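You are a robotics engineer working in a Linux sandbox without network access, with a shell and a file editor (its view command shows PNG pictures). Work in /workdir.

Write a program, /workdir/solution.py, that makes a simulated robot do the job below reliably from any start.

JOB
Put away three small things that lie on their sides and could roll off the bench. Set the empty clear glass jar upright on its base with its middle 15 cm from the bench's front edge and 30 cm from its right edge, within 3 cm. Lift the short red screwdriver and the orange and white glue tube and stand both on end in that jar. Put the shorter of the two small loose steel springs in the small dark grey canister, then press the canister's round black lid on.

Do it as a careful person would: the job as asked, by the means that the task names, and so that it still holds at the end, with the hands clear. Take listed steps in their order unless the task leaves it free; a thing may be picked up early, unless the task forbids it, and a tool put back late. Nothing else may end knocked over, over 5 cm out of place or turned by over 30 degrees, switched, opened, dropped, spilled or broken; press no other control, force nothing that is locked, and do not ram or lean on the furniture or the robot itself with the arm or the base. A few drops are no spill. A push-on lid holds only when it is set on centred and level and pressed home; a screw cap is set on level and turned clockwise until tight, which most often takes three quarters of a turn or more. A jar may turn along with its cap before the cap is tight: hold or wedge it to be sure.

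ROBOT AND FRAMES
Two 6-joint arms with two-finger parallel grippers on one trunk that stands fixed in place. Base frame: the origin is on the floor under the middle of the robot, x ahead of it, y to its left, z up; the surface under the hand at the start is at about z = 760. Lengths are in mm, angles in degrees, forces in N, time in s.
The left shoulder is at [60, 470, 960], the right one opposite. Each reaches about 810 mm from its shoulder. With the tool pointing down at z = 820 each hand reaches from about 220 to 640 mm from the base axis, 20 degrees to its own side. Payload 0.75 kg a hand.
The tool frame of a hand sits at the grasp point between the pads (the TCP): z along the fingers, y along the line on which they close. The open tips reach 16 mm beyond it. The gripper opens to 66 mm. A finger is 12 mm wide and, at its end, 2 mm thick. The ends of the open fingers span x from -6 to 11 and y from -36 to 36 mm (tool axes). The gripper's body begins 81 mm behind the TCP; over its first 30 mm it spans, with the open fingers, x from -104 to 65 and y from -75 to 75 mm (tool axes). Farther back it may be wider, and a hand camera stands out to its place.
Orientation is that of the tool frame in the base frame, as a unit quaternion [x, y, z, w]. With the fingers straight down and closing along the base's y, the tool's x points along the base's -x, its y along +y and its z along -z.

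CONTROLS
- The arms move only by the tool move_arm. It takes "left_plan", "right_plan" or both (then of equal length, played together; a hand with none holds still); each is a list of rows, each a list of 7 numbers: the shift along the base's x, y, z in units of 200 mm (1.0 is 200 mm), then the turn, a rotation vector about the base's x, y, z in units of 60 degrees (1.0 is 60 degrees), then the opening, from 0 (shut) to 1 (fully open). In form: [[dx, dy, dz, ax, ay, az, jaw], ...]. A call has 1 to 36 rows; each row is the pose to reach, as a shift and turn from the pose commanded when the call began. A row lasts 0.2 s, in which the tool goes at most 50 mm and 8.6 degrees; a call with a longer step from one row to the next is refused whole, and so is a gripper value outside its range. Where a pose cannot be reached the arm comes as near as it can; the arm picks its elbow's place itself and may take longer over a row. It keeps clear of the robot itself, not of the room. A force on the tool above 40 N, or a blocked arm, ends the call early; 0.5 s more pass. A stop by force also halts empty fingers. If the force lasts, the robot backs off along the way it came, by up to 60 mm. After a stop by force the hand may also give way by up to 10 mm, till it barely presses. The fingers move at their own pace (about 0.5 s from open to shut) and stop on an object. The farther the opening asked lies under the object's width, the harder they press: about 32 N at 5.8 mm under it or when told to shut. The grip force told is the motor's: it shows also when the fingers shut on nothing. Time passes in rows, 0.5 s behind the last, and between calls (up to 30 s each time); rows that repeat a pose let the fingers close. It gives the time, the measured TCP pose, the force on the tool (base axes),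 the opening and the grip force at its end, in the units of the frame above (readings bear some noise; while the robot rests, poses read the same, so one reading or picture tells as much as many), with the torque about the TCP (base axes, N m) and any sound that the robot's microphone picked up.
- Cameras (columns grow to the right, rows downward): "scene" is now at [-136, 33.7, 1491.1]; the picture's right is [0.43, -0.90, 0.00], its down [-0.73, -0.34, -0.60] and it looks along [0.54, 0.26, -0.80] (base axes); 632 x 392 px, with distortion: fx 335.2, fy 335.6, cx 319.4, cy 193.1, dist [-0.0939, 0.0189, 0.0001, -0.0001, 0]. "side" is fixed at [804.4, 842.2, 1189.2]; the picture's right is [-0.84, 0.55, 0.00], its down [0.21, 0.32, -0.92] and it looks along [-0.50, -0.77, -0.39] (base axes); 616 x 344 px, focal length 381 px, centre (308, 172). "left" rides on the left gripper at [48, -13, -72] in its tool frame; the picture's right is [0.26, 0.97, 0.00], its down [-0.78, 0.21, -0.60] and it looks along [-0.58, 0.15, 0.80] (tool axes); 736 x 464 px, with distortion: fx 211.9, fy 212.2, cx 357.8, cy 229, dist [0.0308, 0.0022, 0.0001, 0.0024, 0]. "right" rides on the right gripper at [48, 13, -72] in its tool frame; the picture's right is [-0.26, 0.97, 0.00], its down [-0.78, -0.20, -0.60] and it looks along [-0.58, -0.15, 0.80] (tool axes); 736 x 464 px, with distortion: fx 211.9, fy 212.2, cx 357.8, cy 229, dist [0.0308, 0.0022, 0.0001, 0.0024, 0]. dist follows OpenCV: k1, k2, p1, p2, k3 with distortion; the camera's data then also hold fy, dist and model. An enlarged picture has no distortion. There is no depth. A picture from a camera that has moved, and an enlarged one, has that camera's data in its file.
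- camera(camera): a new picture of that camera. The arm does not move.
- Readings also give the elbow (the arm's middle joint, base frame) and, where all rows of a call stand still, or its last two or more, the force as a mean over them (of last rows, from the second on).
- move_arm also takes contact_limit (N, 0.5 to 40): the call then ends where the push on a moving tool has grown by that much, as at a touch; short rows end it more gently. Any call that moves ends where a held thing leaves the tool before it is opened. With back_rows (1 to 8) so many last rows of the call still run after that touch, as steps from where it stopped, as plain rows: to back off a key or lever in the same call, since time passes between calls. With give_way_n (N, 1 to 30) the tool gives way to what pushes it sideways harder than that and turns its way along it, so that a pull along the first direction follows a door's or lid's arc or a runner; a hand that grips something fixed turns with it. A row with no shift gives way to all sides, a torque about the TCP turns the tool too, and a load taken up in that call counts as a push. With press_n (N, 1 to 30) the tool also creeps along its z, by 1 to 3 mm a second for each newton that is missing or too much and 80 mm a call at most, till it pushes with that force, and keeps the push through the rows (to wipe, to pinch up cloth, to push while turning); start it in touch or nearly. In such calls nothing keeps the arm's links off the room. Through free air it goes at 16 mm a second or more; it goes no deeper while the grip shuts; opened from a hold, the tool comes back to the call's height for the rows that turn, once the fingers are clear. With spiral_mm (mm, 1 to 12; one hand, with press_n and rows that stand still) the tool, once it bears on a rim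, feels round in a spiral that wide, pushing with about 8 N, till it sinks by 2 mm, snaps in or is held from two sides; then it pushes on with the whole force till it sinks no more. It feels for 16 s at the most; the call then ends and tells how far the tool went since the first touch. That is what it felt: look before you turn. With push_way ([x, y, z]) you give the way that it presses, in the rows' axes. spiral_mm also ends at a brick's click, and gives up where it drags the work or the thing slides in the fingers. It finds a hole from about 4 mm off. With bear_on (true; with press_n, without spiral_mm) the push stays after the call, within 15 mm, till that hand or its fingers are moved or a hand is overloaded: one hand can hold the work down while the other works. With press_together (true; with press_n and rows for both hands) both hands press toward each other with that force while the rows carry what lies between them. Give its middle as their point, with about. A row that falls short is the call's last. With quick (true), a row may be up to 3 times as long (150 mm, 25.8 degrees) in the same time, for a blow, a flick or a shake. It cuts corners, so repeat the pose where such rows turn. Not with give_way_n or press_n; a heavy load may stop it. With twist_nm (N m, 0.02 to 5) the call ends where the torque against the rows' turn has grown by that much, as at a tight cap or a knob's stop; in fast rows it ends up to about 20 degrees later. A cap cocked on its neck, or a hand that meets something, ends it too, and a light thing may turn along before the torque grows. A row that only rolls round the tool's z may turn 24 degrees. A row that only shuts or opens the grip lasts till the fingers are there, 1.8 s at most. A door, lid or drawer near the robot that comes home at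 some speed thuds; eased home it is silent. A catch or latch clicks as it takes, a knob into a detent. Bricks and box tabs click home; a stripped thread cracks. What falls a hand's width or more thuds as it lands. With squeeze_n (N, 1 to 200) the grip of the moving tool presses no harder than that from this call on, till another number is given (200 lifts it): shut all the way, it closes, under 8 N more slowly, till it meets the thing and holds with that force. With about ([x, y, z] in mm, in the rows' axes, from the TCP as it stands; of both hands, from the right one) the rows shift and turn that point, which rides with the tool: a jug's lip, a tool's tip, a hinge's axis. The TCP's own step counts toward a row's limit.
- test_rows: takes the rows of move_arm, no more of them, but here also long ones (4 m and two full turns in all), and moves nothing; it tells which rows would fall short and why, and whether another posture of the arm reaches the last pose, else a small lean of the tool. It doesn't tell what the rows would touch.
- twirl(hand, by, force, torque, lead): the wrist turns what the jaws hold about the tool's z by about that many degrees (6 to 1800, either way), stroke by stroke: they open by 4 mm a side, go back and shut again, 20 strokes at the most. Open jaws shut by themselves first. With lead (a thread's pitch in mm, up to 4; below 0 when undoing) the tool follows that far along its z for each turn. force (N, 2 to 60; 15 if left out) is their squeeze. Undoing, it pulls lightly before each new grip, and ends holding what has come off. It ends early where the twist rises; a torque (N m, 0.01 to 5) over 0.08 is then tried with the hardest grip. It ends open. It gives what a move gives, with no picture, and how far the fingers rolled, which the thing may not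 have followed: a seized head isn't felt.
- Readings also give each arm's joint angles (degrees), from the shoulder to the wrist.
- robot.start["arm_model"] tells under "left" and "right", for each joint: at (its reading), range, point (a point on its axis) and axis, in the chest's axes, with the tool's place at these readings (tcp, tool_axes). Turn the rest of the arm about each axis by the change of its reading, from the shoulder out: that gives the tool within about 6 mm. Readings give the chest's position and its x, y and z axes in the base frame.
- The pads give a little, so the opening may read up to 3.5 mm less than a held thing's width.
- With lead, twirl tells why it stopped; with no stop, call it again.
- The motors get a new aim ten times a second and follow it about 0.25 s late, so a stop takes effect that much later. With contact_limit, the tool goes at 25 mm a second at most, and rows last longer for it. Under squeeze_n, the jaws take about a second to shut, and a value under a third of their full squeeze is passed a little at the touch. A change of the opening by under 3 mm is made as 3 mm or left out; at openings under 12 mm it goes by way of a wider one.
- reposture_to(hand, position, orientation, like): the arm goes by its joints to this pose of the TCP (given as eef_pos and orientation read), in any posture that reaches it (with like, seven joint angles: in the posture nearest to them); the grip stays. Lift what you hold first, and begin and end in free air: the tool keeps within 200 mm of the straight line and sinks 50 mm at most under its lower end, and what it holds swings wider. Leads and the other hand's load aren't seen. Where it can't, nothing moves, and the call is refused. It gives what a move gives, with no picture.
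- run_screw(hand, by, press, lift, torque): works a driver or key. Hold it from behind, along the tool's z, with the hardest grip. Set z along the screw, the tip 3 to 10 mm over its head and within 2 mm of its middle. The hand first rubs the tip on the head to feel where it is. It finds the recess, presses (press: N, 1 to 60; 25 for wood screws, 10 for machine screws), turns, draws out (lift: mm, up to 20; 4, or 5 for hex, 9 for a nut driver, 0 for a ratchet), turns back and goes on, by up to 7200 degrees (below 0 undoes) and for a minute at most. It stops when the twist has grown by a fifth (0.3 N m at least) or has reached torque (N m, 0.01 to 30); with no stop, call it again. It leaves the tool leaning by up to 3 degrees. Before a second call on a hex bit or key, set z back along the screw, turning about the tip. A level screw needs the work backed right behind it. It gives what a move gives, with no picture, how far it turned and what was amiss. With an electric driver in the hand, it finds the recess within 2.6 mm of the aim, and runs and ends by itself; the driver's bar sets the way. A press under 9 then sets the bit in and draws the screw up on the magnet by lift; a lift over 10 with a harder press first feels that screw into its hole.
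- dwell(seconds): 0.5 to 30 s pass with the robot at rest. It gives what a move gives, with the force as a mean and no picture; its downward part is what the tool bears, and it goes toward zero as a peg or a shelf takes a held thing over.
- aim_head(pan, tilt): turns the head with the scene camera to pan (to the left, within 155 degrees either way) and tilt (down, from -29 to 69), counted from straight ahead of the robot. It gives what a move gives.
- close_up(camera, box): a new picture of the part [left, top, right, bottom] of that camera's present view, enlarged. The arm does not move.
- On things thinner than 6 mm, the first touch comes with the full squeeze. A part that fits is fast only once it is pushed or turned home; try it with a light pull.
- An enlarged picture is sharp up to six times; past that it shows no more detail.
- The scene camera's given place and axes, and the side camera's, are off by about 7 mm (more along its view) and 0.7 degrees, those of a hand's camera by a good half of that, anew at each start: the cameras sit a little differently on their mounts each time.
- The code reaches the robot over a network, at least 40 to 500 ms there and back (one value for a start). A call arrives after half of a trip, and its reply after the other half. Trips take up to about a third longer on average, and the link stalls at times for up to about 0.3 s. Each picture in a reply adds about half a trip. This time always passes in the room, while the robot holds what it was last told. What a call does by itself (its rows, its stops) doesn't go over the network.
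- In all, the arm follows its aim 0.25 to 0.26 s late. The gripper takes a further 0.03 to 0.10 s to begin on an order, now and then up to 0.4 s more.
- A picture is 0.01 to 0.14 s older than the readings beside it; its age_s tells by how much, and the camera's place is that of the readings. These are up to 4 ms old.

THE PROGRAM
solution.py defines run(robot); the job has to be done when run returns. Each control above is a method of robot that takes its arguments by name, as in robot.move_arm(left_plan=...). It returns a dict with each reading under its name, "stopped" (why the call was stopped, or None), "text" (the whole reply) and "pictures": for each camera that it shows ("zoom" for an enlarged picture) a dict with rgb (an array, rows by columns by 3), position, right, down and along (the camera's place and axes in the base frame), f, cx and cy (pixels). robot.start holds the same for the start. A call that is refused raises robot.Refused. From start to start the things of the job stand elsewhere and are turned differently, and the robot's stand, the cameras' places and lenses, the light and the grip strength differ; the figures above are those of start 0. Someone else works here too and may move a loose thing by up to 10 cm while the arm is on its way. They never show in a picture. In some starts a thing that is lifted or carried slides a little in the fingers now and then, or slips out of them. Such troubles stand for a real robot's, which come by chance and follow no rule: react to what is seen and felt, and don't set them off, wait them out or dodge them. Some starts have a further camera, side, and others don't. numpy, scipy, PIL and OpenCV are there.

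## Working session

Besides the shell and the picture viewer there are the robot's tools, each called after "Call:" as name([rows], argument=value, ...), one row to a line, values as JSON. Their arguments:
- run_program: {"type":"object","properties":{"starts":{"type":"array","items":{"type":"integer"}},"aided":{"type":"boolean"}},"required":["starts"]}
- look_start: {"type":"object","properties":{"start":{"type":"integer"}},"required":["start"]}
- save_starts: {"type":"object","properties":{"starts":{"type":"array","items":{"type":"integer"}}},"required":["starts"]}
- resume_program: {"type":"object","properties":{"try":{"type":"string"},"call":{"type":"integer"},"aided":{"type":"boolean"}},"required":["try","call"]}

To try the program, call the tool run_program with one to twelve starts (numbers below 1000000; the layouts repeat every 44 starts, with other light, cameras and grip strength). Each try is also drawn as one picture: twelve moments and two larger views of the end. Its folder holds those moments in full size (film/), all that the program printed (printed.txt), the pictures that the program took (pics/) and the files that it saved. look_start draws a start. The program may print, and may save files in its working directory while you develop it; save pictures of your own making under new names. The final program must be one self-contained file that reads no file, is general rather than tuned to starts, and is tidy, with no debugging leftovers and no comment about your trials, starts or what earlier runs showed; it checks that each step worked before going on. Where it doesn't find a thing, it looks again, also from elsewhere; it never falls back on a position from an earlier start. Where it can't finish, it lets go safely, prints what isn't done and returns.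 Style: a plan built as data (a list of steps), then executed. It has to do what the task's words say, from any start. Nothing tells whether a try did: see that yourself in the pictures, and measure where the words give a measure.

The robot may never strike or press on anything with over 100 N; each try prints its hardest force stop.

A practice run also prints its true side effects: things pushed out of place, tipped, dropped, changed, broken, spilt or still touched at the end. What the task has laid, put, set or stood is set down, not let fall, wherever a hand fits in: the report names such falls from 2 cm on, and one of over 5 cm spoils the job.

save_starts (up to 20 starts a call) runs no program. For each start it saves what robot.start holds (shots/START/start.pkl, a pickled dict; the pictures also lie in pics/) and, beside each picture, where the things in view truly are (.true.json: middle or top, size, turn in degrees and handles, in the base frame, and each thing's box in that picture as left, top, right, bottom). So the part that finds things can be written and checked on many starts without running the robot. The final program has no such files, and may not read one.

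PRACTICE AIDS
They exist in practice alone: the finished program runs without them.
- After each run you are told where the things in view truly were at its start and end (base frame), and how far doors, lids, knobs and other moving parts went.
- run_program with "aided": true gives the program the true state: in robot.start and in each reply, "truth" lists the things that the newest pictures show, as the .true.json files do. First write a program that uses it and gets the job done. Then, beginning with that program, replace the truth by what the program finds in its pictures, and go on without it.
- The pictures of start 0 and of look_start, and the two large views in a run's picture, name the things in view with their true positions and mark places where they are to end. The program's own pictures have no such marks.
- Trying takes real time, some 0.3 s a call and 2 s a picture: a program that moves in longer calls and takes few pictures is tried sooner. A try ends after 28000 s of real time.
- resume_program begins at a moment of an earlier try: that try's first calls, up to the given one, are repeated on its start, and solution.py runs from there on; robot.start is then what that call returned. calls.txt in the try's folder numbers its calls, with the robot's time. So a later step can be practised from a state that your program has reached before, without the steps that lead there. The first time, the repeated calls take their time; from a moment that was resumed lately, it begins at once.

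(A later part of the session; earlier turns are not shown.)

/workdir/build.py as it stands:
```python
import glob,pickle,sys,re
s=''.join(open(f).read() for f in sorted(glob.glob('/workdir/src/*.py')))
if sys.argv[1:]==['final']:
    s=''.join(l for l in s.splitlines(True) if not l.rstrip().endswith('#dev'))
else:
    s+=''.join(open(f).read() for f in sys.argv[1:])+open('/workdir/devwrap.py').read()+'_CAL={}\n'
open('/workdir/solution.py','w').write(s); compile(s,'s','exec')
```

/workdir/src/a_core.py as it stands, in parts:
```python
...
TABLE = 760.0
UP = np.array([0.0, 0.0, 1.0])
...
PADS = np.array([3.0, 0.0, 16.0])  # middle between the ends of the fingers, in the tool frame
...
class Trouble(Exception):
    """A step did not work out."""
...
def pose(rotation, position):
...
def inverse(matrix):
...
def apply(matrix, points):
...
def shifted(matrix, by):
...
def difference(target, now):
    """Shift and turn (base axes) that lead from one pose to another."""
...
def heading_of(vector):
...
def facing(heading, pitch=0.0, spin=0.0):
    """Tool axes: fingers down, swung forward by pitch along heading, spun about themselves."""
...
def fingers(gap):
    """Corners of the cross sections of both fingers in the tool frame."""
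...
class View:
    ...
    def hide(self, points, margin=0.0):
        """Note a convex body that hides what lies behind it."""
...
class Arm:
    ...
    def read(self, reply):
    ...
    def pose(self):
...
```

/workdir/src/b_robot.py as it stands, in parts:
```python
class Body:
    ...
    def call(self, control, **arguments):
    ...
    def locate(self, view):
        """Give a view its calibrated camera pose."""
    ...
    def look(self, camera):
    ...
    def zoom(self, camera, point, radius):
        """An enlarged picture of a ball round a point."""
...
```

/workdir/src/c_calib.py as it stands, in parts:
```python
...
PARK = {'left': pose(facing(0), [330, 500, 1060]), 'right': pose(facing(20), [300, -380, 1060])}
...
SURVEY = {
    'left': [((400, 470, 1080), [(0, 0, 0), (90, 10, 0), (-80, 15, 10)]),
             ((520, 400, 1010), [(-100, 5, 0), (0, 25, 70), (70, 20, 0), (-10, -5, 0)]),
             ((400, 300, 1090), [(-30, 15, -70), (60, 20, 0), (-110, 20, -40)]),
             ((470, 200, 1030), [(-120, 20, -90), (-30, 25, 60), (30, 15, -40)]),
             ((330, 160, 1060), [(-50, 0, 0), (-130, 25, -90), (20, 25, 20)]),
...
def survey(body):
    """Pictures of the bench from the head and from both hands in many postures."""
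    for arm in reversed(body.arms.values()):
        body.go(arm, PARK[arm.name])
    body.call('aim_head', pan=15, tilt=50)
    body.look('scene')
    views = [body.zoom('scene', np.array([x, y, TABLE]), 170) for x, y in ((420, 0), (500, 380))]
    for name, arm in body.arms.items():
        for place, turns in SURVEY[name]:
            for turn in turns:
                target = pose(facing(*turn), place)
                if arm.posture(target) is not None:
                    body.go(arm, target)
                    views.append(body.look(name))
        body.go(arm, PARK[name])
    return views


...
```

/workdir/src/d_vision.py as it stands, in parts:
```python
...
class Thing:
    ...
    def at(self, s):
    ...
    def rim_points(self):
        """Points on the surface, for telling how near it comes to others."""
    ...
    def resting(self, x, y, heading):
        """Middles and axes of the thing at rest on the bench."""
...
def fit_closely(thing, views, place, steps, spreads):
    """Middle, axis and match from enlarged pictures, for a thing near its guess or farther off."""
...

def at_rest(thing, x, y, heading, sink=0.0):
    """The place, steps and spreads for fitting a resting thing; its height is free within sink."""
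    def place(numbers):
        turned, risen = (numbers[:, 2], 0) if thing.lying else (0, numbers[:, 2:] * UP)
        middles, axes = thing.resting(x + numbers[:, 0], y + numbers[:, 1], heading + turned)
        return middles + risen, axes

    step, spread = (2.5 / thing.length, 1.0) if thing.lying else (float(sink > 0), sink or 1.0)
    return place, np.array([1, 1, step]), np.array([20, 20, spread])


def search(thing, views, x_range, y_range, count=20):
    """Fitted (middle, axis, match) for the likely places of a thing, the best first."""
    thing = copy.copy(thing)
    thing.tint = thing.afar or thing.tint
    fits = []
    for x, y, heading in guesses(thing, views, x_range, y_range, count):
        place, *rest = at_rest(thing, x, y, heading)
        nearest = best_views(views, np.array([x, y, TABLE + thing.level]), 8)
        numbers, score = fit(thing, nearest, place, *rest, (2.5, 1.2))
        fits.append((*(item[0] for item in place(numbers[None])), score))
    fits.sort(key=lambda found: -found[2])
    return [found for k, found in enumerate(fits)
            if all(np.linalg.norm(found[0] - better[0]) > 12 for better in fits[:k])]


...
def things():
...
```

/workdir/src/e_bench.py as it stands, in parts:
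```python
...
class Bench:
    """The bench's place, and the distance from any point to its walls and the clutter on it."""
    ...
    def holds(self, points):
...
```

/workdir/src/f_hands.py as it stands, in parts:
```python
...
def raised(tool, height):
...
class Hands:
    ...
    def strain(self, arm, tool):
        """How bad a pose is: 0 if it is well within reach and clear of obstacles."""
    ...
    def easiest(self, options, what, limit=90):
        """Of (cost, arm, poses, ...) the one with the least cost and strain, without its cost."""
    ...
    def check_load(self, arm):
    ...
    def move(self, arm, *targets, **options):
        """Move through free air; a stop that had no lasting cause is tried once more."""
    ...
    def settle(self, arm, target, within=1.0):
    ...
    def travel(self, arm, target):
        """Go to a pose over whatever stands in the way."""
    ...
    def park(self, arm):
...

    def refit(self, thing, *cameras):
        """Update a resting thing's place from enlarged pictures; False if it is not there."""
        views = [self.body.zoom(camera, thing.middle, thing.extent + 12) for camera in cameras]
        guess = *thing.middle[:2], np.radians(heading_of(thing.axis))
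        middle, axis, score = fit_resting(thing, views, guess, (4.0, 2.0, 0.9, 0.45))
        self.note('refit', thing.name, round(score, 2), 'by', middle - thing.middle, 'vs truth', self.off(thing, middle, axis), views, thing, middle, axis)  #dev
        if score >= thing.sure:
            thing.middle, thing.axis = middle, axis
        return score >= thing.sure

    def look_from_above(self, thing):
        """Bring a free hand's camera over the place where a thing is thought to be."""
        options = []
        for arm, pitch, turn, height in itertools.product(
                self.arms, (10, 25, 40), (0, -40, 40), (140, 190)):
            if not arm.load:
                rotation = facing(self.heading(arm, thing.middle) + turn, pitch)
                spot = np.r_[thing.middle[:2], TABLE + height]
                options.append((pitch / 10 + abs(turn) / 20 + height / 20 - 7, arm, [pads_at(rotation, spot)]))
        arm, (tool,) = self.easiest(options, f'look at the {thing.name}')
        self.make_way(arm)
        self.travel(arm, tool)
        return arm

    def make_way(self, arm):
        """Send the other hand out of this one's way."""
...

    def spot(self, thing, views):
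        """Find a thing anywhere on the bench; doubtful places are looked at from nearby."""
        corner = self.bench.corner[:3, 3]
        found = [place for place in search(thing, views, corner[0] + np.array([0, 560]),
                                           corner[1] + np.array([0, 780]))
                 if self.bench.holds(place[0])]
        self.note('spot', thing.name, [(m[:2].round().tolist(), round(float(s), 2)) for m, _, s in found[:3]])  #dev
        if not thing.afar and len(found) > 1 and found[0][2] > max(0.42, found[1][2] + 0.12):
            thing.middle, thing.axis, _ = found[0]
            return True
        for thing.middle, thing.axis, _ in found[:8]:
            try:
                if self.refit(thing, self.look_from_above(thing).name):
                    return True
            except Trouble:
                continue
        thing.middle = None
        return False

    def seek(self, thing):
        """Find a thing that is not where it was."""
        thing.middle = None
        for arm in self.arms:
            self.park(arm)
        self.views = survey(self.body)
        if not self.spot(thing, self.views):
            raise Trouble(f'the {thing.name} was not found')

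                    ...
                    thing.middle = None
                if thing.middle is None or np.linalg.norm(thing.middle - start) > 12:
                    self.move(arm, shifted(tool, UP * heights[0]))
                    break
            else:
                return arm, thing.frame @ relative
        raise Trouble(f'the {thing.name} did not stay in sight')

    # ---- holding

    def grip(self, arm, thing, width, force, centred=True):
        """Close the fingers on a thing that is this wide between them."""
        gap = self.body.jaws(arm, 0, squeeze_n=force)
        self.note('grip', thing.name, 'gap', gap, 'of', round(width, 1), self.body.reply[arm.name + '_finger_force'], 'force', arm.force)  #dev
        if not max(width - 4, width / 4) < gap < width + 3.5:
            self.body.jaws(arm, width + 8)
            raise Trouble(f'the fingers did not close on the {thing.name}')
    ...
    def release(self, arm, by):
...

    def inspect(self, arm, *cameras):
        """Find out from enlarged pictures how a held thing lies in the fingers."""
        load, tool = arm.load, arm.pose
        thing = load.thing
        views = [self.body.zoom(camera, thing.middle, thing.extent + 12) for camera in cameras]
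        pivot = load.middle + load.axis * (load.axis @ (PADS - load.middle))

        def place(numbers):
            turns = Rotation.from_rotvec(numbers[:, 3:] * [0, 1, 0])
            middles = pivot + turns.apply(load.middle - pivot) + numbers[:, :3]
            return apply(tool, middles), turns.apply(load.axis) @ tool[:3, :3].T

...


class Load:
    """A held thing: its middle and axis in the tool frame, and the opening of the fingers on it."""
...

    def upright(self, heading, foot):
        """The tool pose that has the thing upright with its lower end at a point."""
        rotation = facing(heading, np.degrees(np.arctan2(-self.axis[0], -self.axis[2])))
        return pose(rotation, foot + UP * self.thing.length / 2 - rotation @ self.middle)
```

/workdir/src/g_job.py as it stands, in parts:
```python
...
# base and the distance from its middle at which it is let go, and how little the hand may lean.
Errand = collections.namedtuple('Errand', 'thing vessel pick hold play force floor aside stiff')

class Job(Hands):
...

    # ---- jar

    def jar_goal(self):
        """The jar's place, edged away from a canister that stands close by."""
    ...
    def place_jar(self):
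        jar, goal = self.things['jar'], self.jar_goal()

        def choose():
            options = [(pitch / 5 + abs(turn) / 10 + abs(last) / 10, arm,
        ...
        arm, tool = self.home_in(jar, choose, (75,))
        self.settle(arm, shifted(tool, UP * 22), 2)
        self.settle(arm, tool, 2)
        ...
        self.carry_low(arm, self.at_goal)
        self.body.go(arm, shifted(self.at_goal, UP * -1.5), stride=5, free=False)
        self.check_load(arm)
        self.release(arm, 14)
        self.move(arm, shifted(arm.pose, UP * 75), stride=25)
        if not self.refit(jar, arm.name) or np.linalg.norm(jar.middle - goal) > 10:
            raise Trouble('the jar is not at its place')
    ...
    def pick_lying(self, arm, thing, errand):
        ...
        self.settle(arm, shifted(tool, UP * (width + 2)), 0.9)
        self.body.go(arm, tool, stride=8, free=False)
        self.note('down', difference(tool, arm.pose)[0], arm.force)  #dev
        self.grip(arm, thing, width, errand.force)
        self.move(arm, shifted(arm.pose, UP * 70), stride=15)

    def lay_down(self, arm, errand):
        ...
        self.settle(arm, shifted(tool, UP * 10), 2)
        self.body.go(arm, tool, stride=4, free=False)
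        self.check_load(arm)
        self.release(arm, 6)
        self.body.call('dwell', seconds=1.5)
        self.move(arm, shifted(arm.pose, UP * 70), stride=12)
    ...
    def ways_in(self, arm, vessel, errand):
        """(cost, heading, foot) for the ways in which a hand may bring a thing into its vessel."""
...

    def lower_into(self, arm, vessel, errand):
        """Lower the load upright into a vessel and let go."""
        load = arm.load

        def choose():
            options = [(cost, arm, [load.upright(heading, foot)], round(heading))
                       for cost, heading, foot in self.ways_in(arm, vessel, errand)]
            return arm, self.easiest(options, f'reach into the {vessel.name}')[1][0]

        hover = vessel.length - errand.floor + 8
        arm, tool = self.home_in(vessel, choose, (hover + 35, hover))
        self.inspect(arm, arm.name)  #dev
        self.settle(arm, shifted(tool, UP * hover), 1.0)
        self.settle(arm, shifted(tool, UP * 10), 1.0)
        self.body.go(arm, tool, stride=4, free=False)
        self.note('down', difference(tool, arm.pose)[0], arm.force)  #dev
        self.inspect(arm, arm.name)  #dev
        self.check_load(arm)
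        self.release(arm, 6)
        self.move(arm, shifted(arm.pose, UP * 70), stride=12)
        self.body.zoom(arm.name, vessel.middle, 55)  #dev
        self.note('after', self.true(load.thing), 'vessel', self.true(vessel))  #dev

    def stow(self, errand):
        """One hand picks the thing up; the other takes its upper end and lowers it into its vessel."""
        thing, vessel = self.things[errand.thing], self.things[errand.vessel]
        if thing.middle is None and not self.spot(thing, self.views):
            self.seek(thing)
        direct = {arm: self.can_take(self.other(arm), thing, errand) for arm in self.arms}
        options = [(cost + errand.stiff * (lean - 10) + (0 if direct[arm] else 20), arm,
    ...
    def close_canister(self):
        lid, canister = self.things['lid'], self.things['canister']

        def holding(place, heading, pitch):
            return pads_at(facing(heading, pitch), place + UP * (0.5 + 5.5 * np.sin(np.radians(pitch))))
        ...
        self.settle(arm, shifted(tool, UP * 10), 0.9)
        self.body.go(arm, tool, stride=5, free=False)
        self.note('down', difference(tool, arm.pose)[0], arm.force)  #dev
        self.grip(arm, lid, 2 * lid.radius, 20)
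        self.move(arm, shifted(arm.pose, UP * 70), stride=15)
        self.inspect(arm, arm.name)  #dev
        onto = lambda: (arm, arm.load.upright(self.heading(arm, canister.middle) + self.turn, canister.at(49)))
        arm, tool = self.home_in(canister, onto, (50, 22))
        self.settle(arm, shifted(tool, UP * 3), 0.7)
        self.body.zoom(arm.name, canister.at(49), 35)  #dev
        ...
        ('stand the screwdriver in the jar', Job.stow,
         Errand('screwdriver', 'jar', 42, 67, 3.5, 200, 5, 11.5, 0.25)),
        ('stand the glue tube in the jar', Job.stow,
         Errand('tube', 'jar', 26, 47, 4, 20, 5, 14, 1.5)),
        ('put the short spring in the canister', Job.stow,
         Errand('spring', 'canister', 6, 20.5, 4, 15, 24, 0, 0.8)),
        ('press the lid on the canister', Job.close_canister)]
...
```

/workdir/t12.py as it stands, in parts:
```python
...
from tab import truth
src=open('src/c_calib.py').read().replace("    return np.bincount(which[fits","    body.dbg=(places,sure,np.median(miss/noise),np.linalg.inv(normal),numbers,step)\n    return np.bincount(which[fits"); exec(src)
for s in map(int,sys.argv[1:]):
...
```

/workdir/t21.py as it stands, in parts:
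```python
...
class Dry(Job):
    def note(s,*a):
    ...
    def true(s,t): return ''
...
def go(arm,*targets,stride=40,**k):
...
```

View /workdir/v/m0.png

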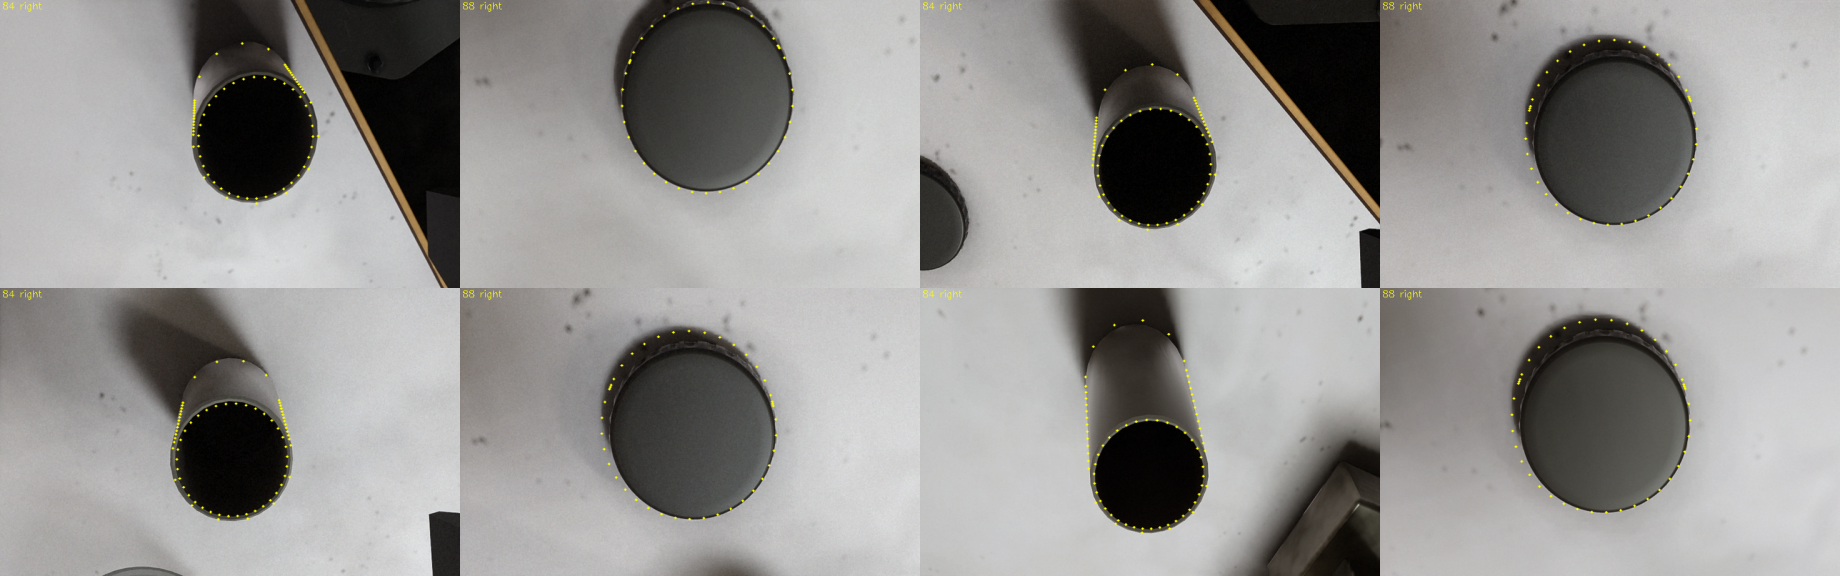

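```bash
cd /workdir && export OMP_NUM_THREADS=1 && python3 - <<'EOF'
p='src/d_vision.py'; s=open(p).read()
old=s[s.index('def at_rest('):s.index('def search(')]
new='''def at_rest(thing, x, y, heading):
    """The place, steps and spreads for fitting a resting thing near a guess."""
    def place(numbers):
        return thing.resting(x + numbers[:, 0], y + numbers[:, 1], heading + numbers[:, 2:].sum(1))

    count = 3 if thing.lying else 2
    return place, np.array([1, 1, 2.5 / thing.length])[:count], np.array([20, 20, 1])[:count]


'''
s=s.replace(old,new)
open(p,'w').write(s)

p='src/f_hands.py'; s=open(p).read()
old=s[s.index('    def refit('):s.index('    def look_from_above')]
new='''    def pictures(self, thing, cameras):
        """Enlarged pictures of a thing; whatever else a hand holds may hide it."""
        views = [self.body.zoom(camera, thing.middle, thing.extent + 12) for camera in cameras]
        for view, arm in itertools.product(views, self.arms):
            if arm.load and arm.load.thing is not thing:
                view.hide(arm.load.thing.rim_points(), 2.0)
        return views

    def refit(self, thing, *cameras):
        """Update a resting thing's place from enlarged pictures; False if it is not there."""
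        views = self.pictures(thing, cameras)
        guess = at_rest(thing, *thing.middle[:2], np.radians(heading_of(thing.axis)))
        middle, axis, score = fit_closely(thing, views, *guess)
        self.note('refit', thing.name, round(score, 2), 'by', middle - thing.middle, 'vs truth', self.off(thing, middle, axis), views, thing, middle, axis)  #dev
        if score >= thing.sure:
            thing.middle, thing.axis = middle, axis
        return score >= thing.sure

'''
s=s.replace(old,new)
old=s[s.index('    def spot('):s.index('    # ---- holding')]
new='''    def spot(self, thing, views, near=None):
        """Find a thing on the bench, or near a point; doubtful places are looked at from close by."""
        low, high = self.bench.at(0, 0), self.bench.at(Bench.DEPTH, Bench.WIDTH)
        if near is not None:
            low, high = np.maximum(low, near - 170), np.minimum(high, near + 170)
        found = [place for place in search(thing, views, *np.c_[low, high][:2])
                 if self.bench.holds(place[0])]
        self.note('spot', thing.name, [(m[:2].round().tolist(), round(float(s), 2)) for m, _, s in found[:3]], self.true(thing))  #dev
        if not thing.afar and len(found) > 1 and found[0][2] > max(0.4, found[1][2] + 0.1):
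            thing.middle, thing.axis, _ = found[0]
            return True
        for middle, axis, _ in found[:8 if thing.afar else 3]:
            thing.middle, thing.axis = middle, axis
            try:
                if self.refit(thing, self.look_from_above(thing).name):
                    return True
            except Unreachable:
                continue
        thing.middle = None
        return False

    def glance(self, arm, point):
        """Pictures of the bench round a point, from several places near where the hand is."""
        views = [self.body.zoom('scene', point, 170)]
        start = raised(arm.pose, TABLE + 190)
        for x, y in ((0, 0), (-80, 0), (0, 80), (60, 0), (0, -80), (-120, -70), (-120, 70)):
            tool = shifted(start, [x, y, 0])
            if self.strain(arm, tool) < 40 and self.bench.holds(tool[:3, 3]):
                self.travel(arm, tool)
                views.append(self.body.look(arm.name))
                if arm.load:
                    views[-1].hide(arm.load.thing.rim_points(), 2.0)
        return views

    def seek(self, thing, arm=None):
        """Find a thing that is not where it was: first round that place, then on the whole bench."""
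        near, thing.middle = thing.middle, None
        if arm and near is not None and self.spot(thing, self.glance(arm, near), near):
            return
        for one in self.arms:
            self.park(one)
        self.views = survey(self.body)
        if not self.spot(thing, self.views):
            raise Trouble(f'the {thing.name} was not found')

    def home_in(self, thing, choose, heights):
        """Approach a resting thing along the fingers and look at it anew at each height.

        choose() gives the arm and its pose at the thing; the last estimate of both is returned.
        """
        backed = lambda tool, height: shifted(tool, tool[:3, 2] * height / tool[2, 2])
        for _ in range(4):
            arm, tool = choose()
            relative, start = inverse(thing.frame) @ tool, thing.middle
            self.make_way(arm)
            self.travel(arm, backed(tool, heights[0]))
            for height in heights:
                if height != heights[0]:
                    self.settle(arm, backed(thing.frame @ relative, height), 2.0)
                there = self.refit(thing, arm.name)
                if not there or np.linalg.norm(thing.middle - start) > 12:
                    self.move(arm, backed(tool, heights[0]))
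                    if not there:
                        self.seek(thing, arm)
                    break
            else:
                return arm, thing.frame @ relative
        raise Trouble(f'the {thing.name} did not stay in sight')

'''
s=s.replace(old,new)
old=s[s.index('    def inspect('):s.index('class Load')]
new='''    def touch_down(self, arm, tool, beyond):
        """Lower the hand a little beyond a pose; returns how far over that pose it came to rest."""
        self.body.go(arm, shifted(tool, -UP * beyond), stride=5, free=False)
        self.check_load(arm)
        self.note('down', difference(arm.pose, tool)[0], arm.force)  #dev
        return arm.pose[2, 3] - tool[2, 3]

    def inspect(self, arm, *cameras):
        """Find out from enlarged pictures how a held thing lies in the fingers."""
        load, tool, thing = arm.load, arm.pose, arm.load.thing
        views = self.pictures(thing, cameras)
        pivot = load.middle + load.axis * (load.axis @ (PADS - load.middle))
        ways = np.array([load.axis, np.cross([0, 1, 0], load.axis), [0, 1, 0]])

        def place(numbers):
            turns = Rotation.from_rotvec(numbers[:, 3:] * [0, 1, 0])
            middles = pivot + turns.apply(load.middle - pivot + numbers[:, :3] @ ways)
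            return apply(tool, middles), turns.apply(load.axis) @ tool[:3, :3].T

        middle, axis, score = fit_closely(thing, views, place, np.array([1, 0.7, 0.5, 2.5 / thing.length]),
                                          np.array([2.5, 1.5, 1.5, 0.07]))
        self.note('inspect', thing.name, round(score, 2), ways @ ((middle - thing.middle) @ tool[:3, :3]), round(np.degrees(np.cross(thing.axis, axis) @ tool[:3, 1]), 1), 'gap', arm.gap, 'vs truth', self.off(thing, middle, axis), views, thing, middle, axis)  #dev
        if score >= 0.6 * thing.sure:
            thing.middle, thing.axis = middle, axis
            arm.load = Load(thing, tool, load.gap)


'''
s=s.replace(old,new)
s=s.replace('''    def upright(self, heading, foot):
        """The tool pose that has the thing upright with its lower end at a point."""
        rotation = facing(heading, np.degrees(np.arctan2(-self.axis[0], -self.axis[2])))
        return pose(rotation, foot + UP * self.thing.length / 2 - rotation @ self.middle)''','''    def upright(self, heading, foot, tilt=0.0):
        """The tool pose that has the thing upright, or tilted, with its lower end at a point."""
        rotation = facing(heading, tilt + np.degrees(np.arctan2(-self.axis[0], -self.axis[2])))
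        return pose(rotation, foot - rotation @ (self.middle - self.axis * self.thing.length / 2))''')
open(p,'w').write(s)

p='src/g_job.py'; s=open(p).read()
s=s.replace('''        self.body.go(arm, shifted(self.at_goal, UP * -1.5), stride=5, free=False)
        self.check_load(arm)
''','''        self.touch_down(arm, self.at_goal, 1.5)
''')
s=s.replace('''        self.move(arm, shifted(arm.pose, UP * 75), stride=25)
''','''        self.move(arm, shifted(arm.pose, UP * 30), stride=15)
        self.move(arm, shifted(arm.pose, -60 * arm.pose[:3, 2]))
''')
s=s.replace('''        self.settle(arm, shifted(tool, UP * 22), 2)''','''        self.settle(arm, shifted(tool, UP * 28), 2)''')
s=s.replace('''        self.body.go(arm, tool, stride=8, free=False)
        self.note('down', difference(tool, arm.pose)[0], arm.force)  #dev
        self.grip(arm, thing, width, errand.force)
        self.move(arm, shifted(arm.pose, UP * 70), stride=15)
''','''        self.take_from_bench(arm, thing, tool, width, errand.force)

    def take_from_bench(self, arm, thing, tool, width, force):
        """Go down to a pose, to a touch if the fingers end near the bench, grip and lift."""
        grazing = apply(tool, fingers(arm.gap).reshape(-1, 3))[:, 2].min() < TABLE + 2
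        short = self.touch_down(arm, tool, 3.0 if grazing else 0.0)
        if short > 4:
            self.move(arm, shifted(arm.pose, UP * 50))
            raise Trouble(f'the fingers did not get down beside the {thing.name}')
        thing.middle = thing.middle + UP * (short + 0.5) * grazing
        self.grip(arm, thing, width, force)
        self.move(arm, shifted(arm.pose, UP * 70), stride=15)
''')
s=s.replace('''        self.body.go(arm, tool, stride=4, free=False)
        self.check_load(arm)
        self.release(arm, 6)
        self.body.call''','''        self.touch_down(arm, tool, 0.5)
        self.release(arm, 6)
        self.body.call''')
old=s[s.index('    def lower_into('):s.index('    def stow(')]
new='''    def lower_into(self, arm, vessel, errand):
        """Lower the load upright into a vessel and let go."""
        thing = arm.load.thing

        def choose():
            options = [(cost + tilt * 4, arm, [arm.load.upright(heading, foot, tilt)], round(heading), tilt)
                       for cost, heading, foot in self.ways_in(arm, vessel, errand) for tilt in (0, 5, 10)]
            return arm, self.easiest(options, f'reach into the {vessel.name}')[1][0]

        hover = vessel.length - errand.floor + 8
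        self.home_in(vessel, choose, (hover + 25,))
        self.settle(arm, shifted(choose()[1], UP * (hover + 5)), 2.0)
        self.inspect(arm, arm.name, 'scene')
        self.refit(vessel, arm.name)
        tool = choose()[1]
        self.settle(arm, shifted(tool, UP * hover), 1.0)
        self.settle(arm, shifted(tool, UP * 10), 1.0)
        self.touch_down(arm, tool, 0.5)
        self.body.zoom(arm.name, vessel.middle, 55)  #dev
        self.note('held', self.true(thing), 'vessel', self.true(vessel))  #dev
        self.release(arm, errand.opening)
        self.move(arm, shifted(arm.pose, UP * 70), stride=12)
        self.body.zoom(arm.name, vessel.middle, 55)  #dev
        self.note('after', self.true(thing), 'vessel', self.true(vessel))  #dev

'''
s=s.replace(old,new)
s=s.replace("'thing vessel pick hold play force floor aside stiff'","'thing vessel pick hold play force floor aside opening stiff'")
s=s.replace("42, 67, 3.5, 200, 5, 11.5, 0.25","42, 67, 3.5, 200, 4, 11.5, 14, 0.4").replace("26, 47, 4, 20, 5, 14, 1.5","23.5, 47, 4, 20, 4, 14, 6, 1.5").replace("6, 20.5, 4, 15, 24, 0, 0.8","6, 20.5, 4, 15, 24, 0, 5.5, 0.8")
s=s.replace('''        self.body.go(arm, tool, stride=5, free=False)
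        self.note('down', difference(tool, arm.pose)[0], arm.force)  #dev
        self.grip(arm, lid, 2 * lid.radius, 20)
        self.move(arm, shifted(arm.pose, UP * 70), stride=15)
        self.inspect(arm, arm.name)  #dev
''','''        self.take_from_bench(arm, lid, tool, 2 * lid.radius, 20)
''')
s=s.replace("arm, tool = self.home_in(canister, onto, (50, 22))\n","arm, tool = self.home_in(canister, onto, (55,))\n        self.settle(arm, shifted(tool, UP * 14), 1.5)\n")
s=s.replace("        if thing.middle is None and not self.spot(thing, self.views):\n            self.seek(thing)\n","        self.locate(thing, vessel)\n")
s=s.replace('''    # ---- jar

''','''    def locate(self, *wanted):
        for thing in wanted:
            if thing.middle is None and not self.spot(thing, self.views):
                self.seek(thing)

    # ---- jar

''')
s=s.replace("        jar, goal = self.things['jar'], self.jar_goal()\n","        jar, goal = self.things['jar'], self.jar_goal()\n        self.locate(jar)\n")
s=s.replace("        lid, canister = self.things['lid'], self.things['canister']\n","        lid, canister = self.things['lid'], self.things['canister']\n        self.locate(lid, canister)\n")
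open(p,'w').write(s)
p='src/c_calib.py'; s=open(p).read()
s=s.replace('''    """Pictures of the bench from the head and from both hands in many postures."""
    for arm in reversed(body.arms.values()):
        body.go(arm, PARK[arm.name])
    body.call('aim_head', pan=15, tilt=50)
    body.look('scene')
''','''    """Pictures of the bench from the head and from the empty hands in many postures."""
    body.look('scene')
''')
s=s.replace('''        for place, turns in SURVEY[name]:
''','''        if arm.load:
            continue
        for place, turns in SURVEY[name]:
''')
open(p,'w').write(s)
p='src/g_job.py'; s=open(p).read()
s=s.replace('''        self.views = survey(self.body)
        calibrate''','''        for arm in reversed(self.arms):
            self.body.go(arm, PARK[arm.name])
        self.body.call('aim_head', pan=15, tilt=50)
        self.views = survey(self.body)
        calibrate''')
open(p,'w').write(s)
EOF
python3 t21.py 0 | cut -c1-300; python3 build.py
```

```text
0 15 s: carry the jar cost 12.1 left (30, -1) [(24, 34), (48, 31)] | find a way for the jar cost 7.4 left (18, 0) [(26, 73), (39, 81), (50, 39)] | take the screwdriver cost 40 None None None | take the screwdriver cost 2.4 left (10, -7) [(29, 20)] | reach into the glass jar cost 10.8 right (33,) [(2
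```

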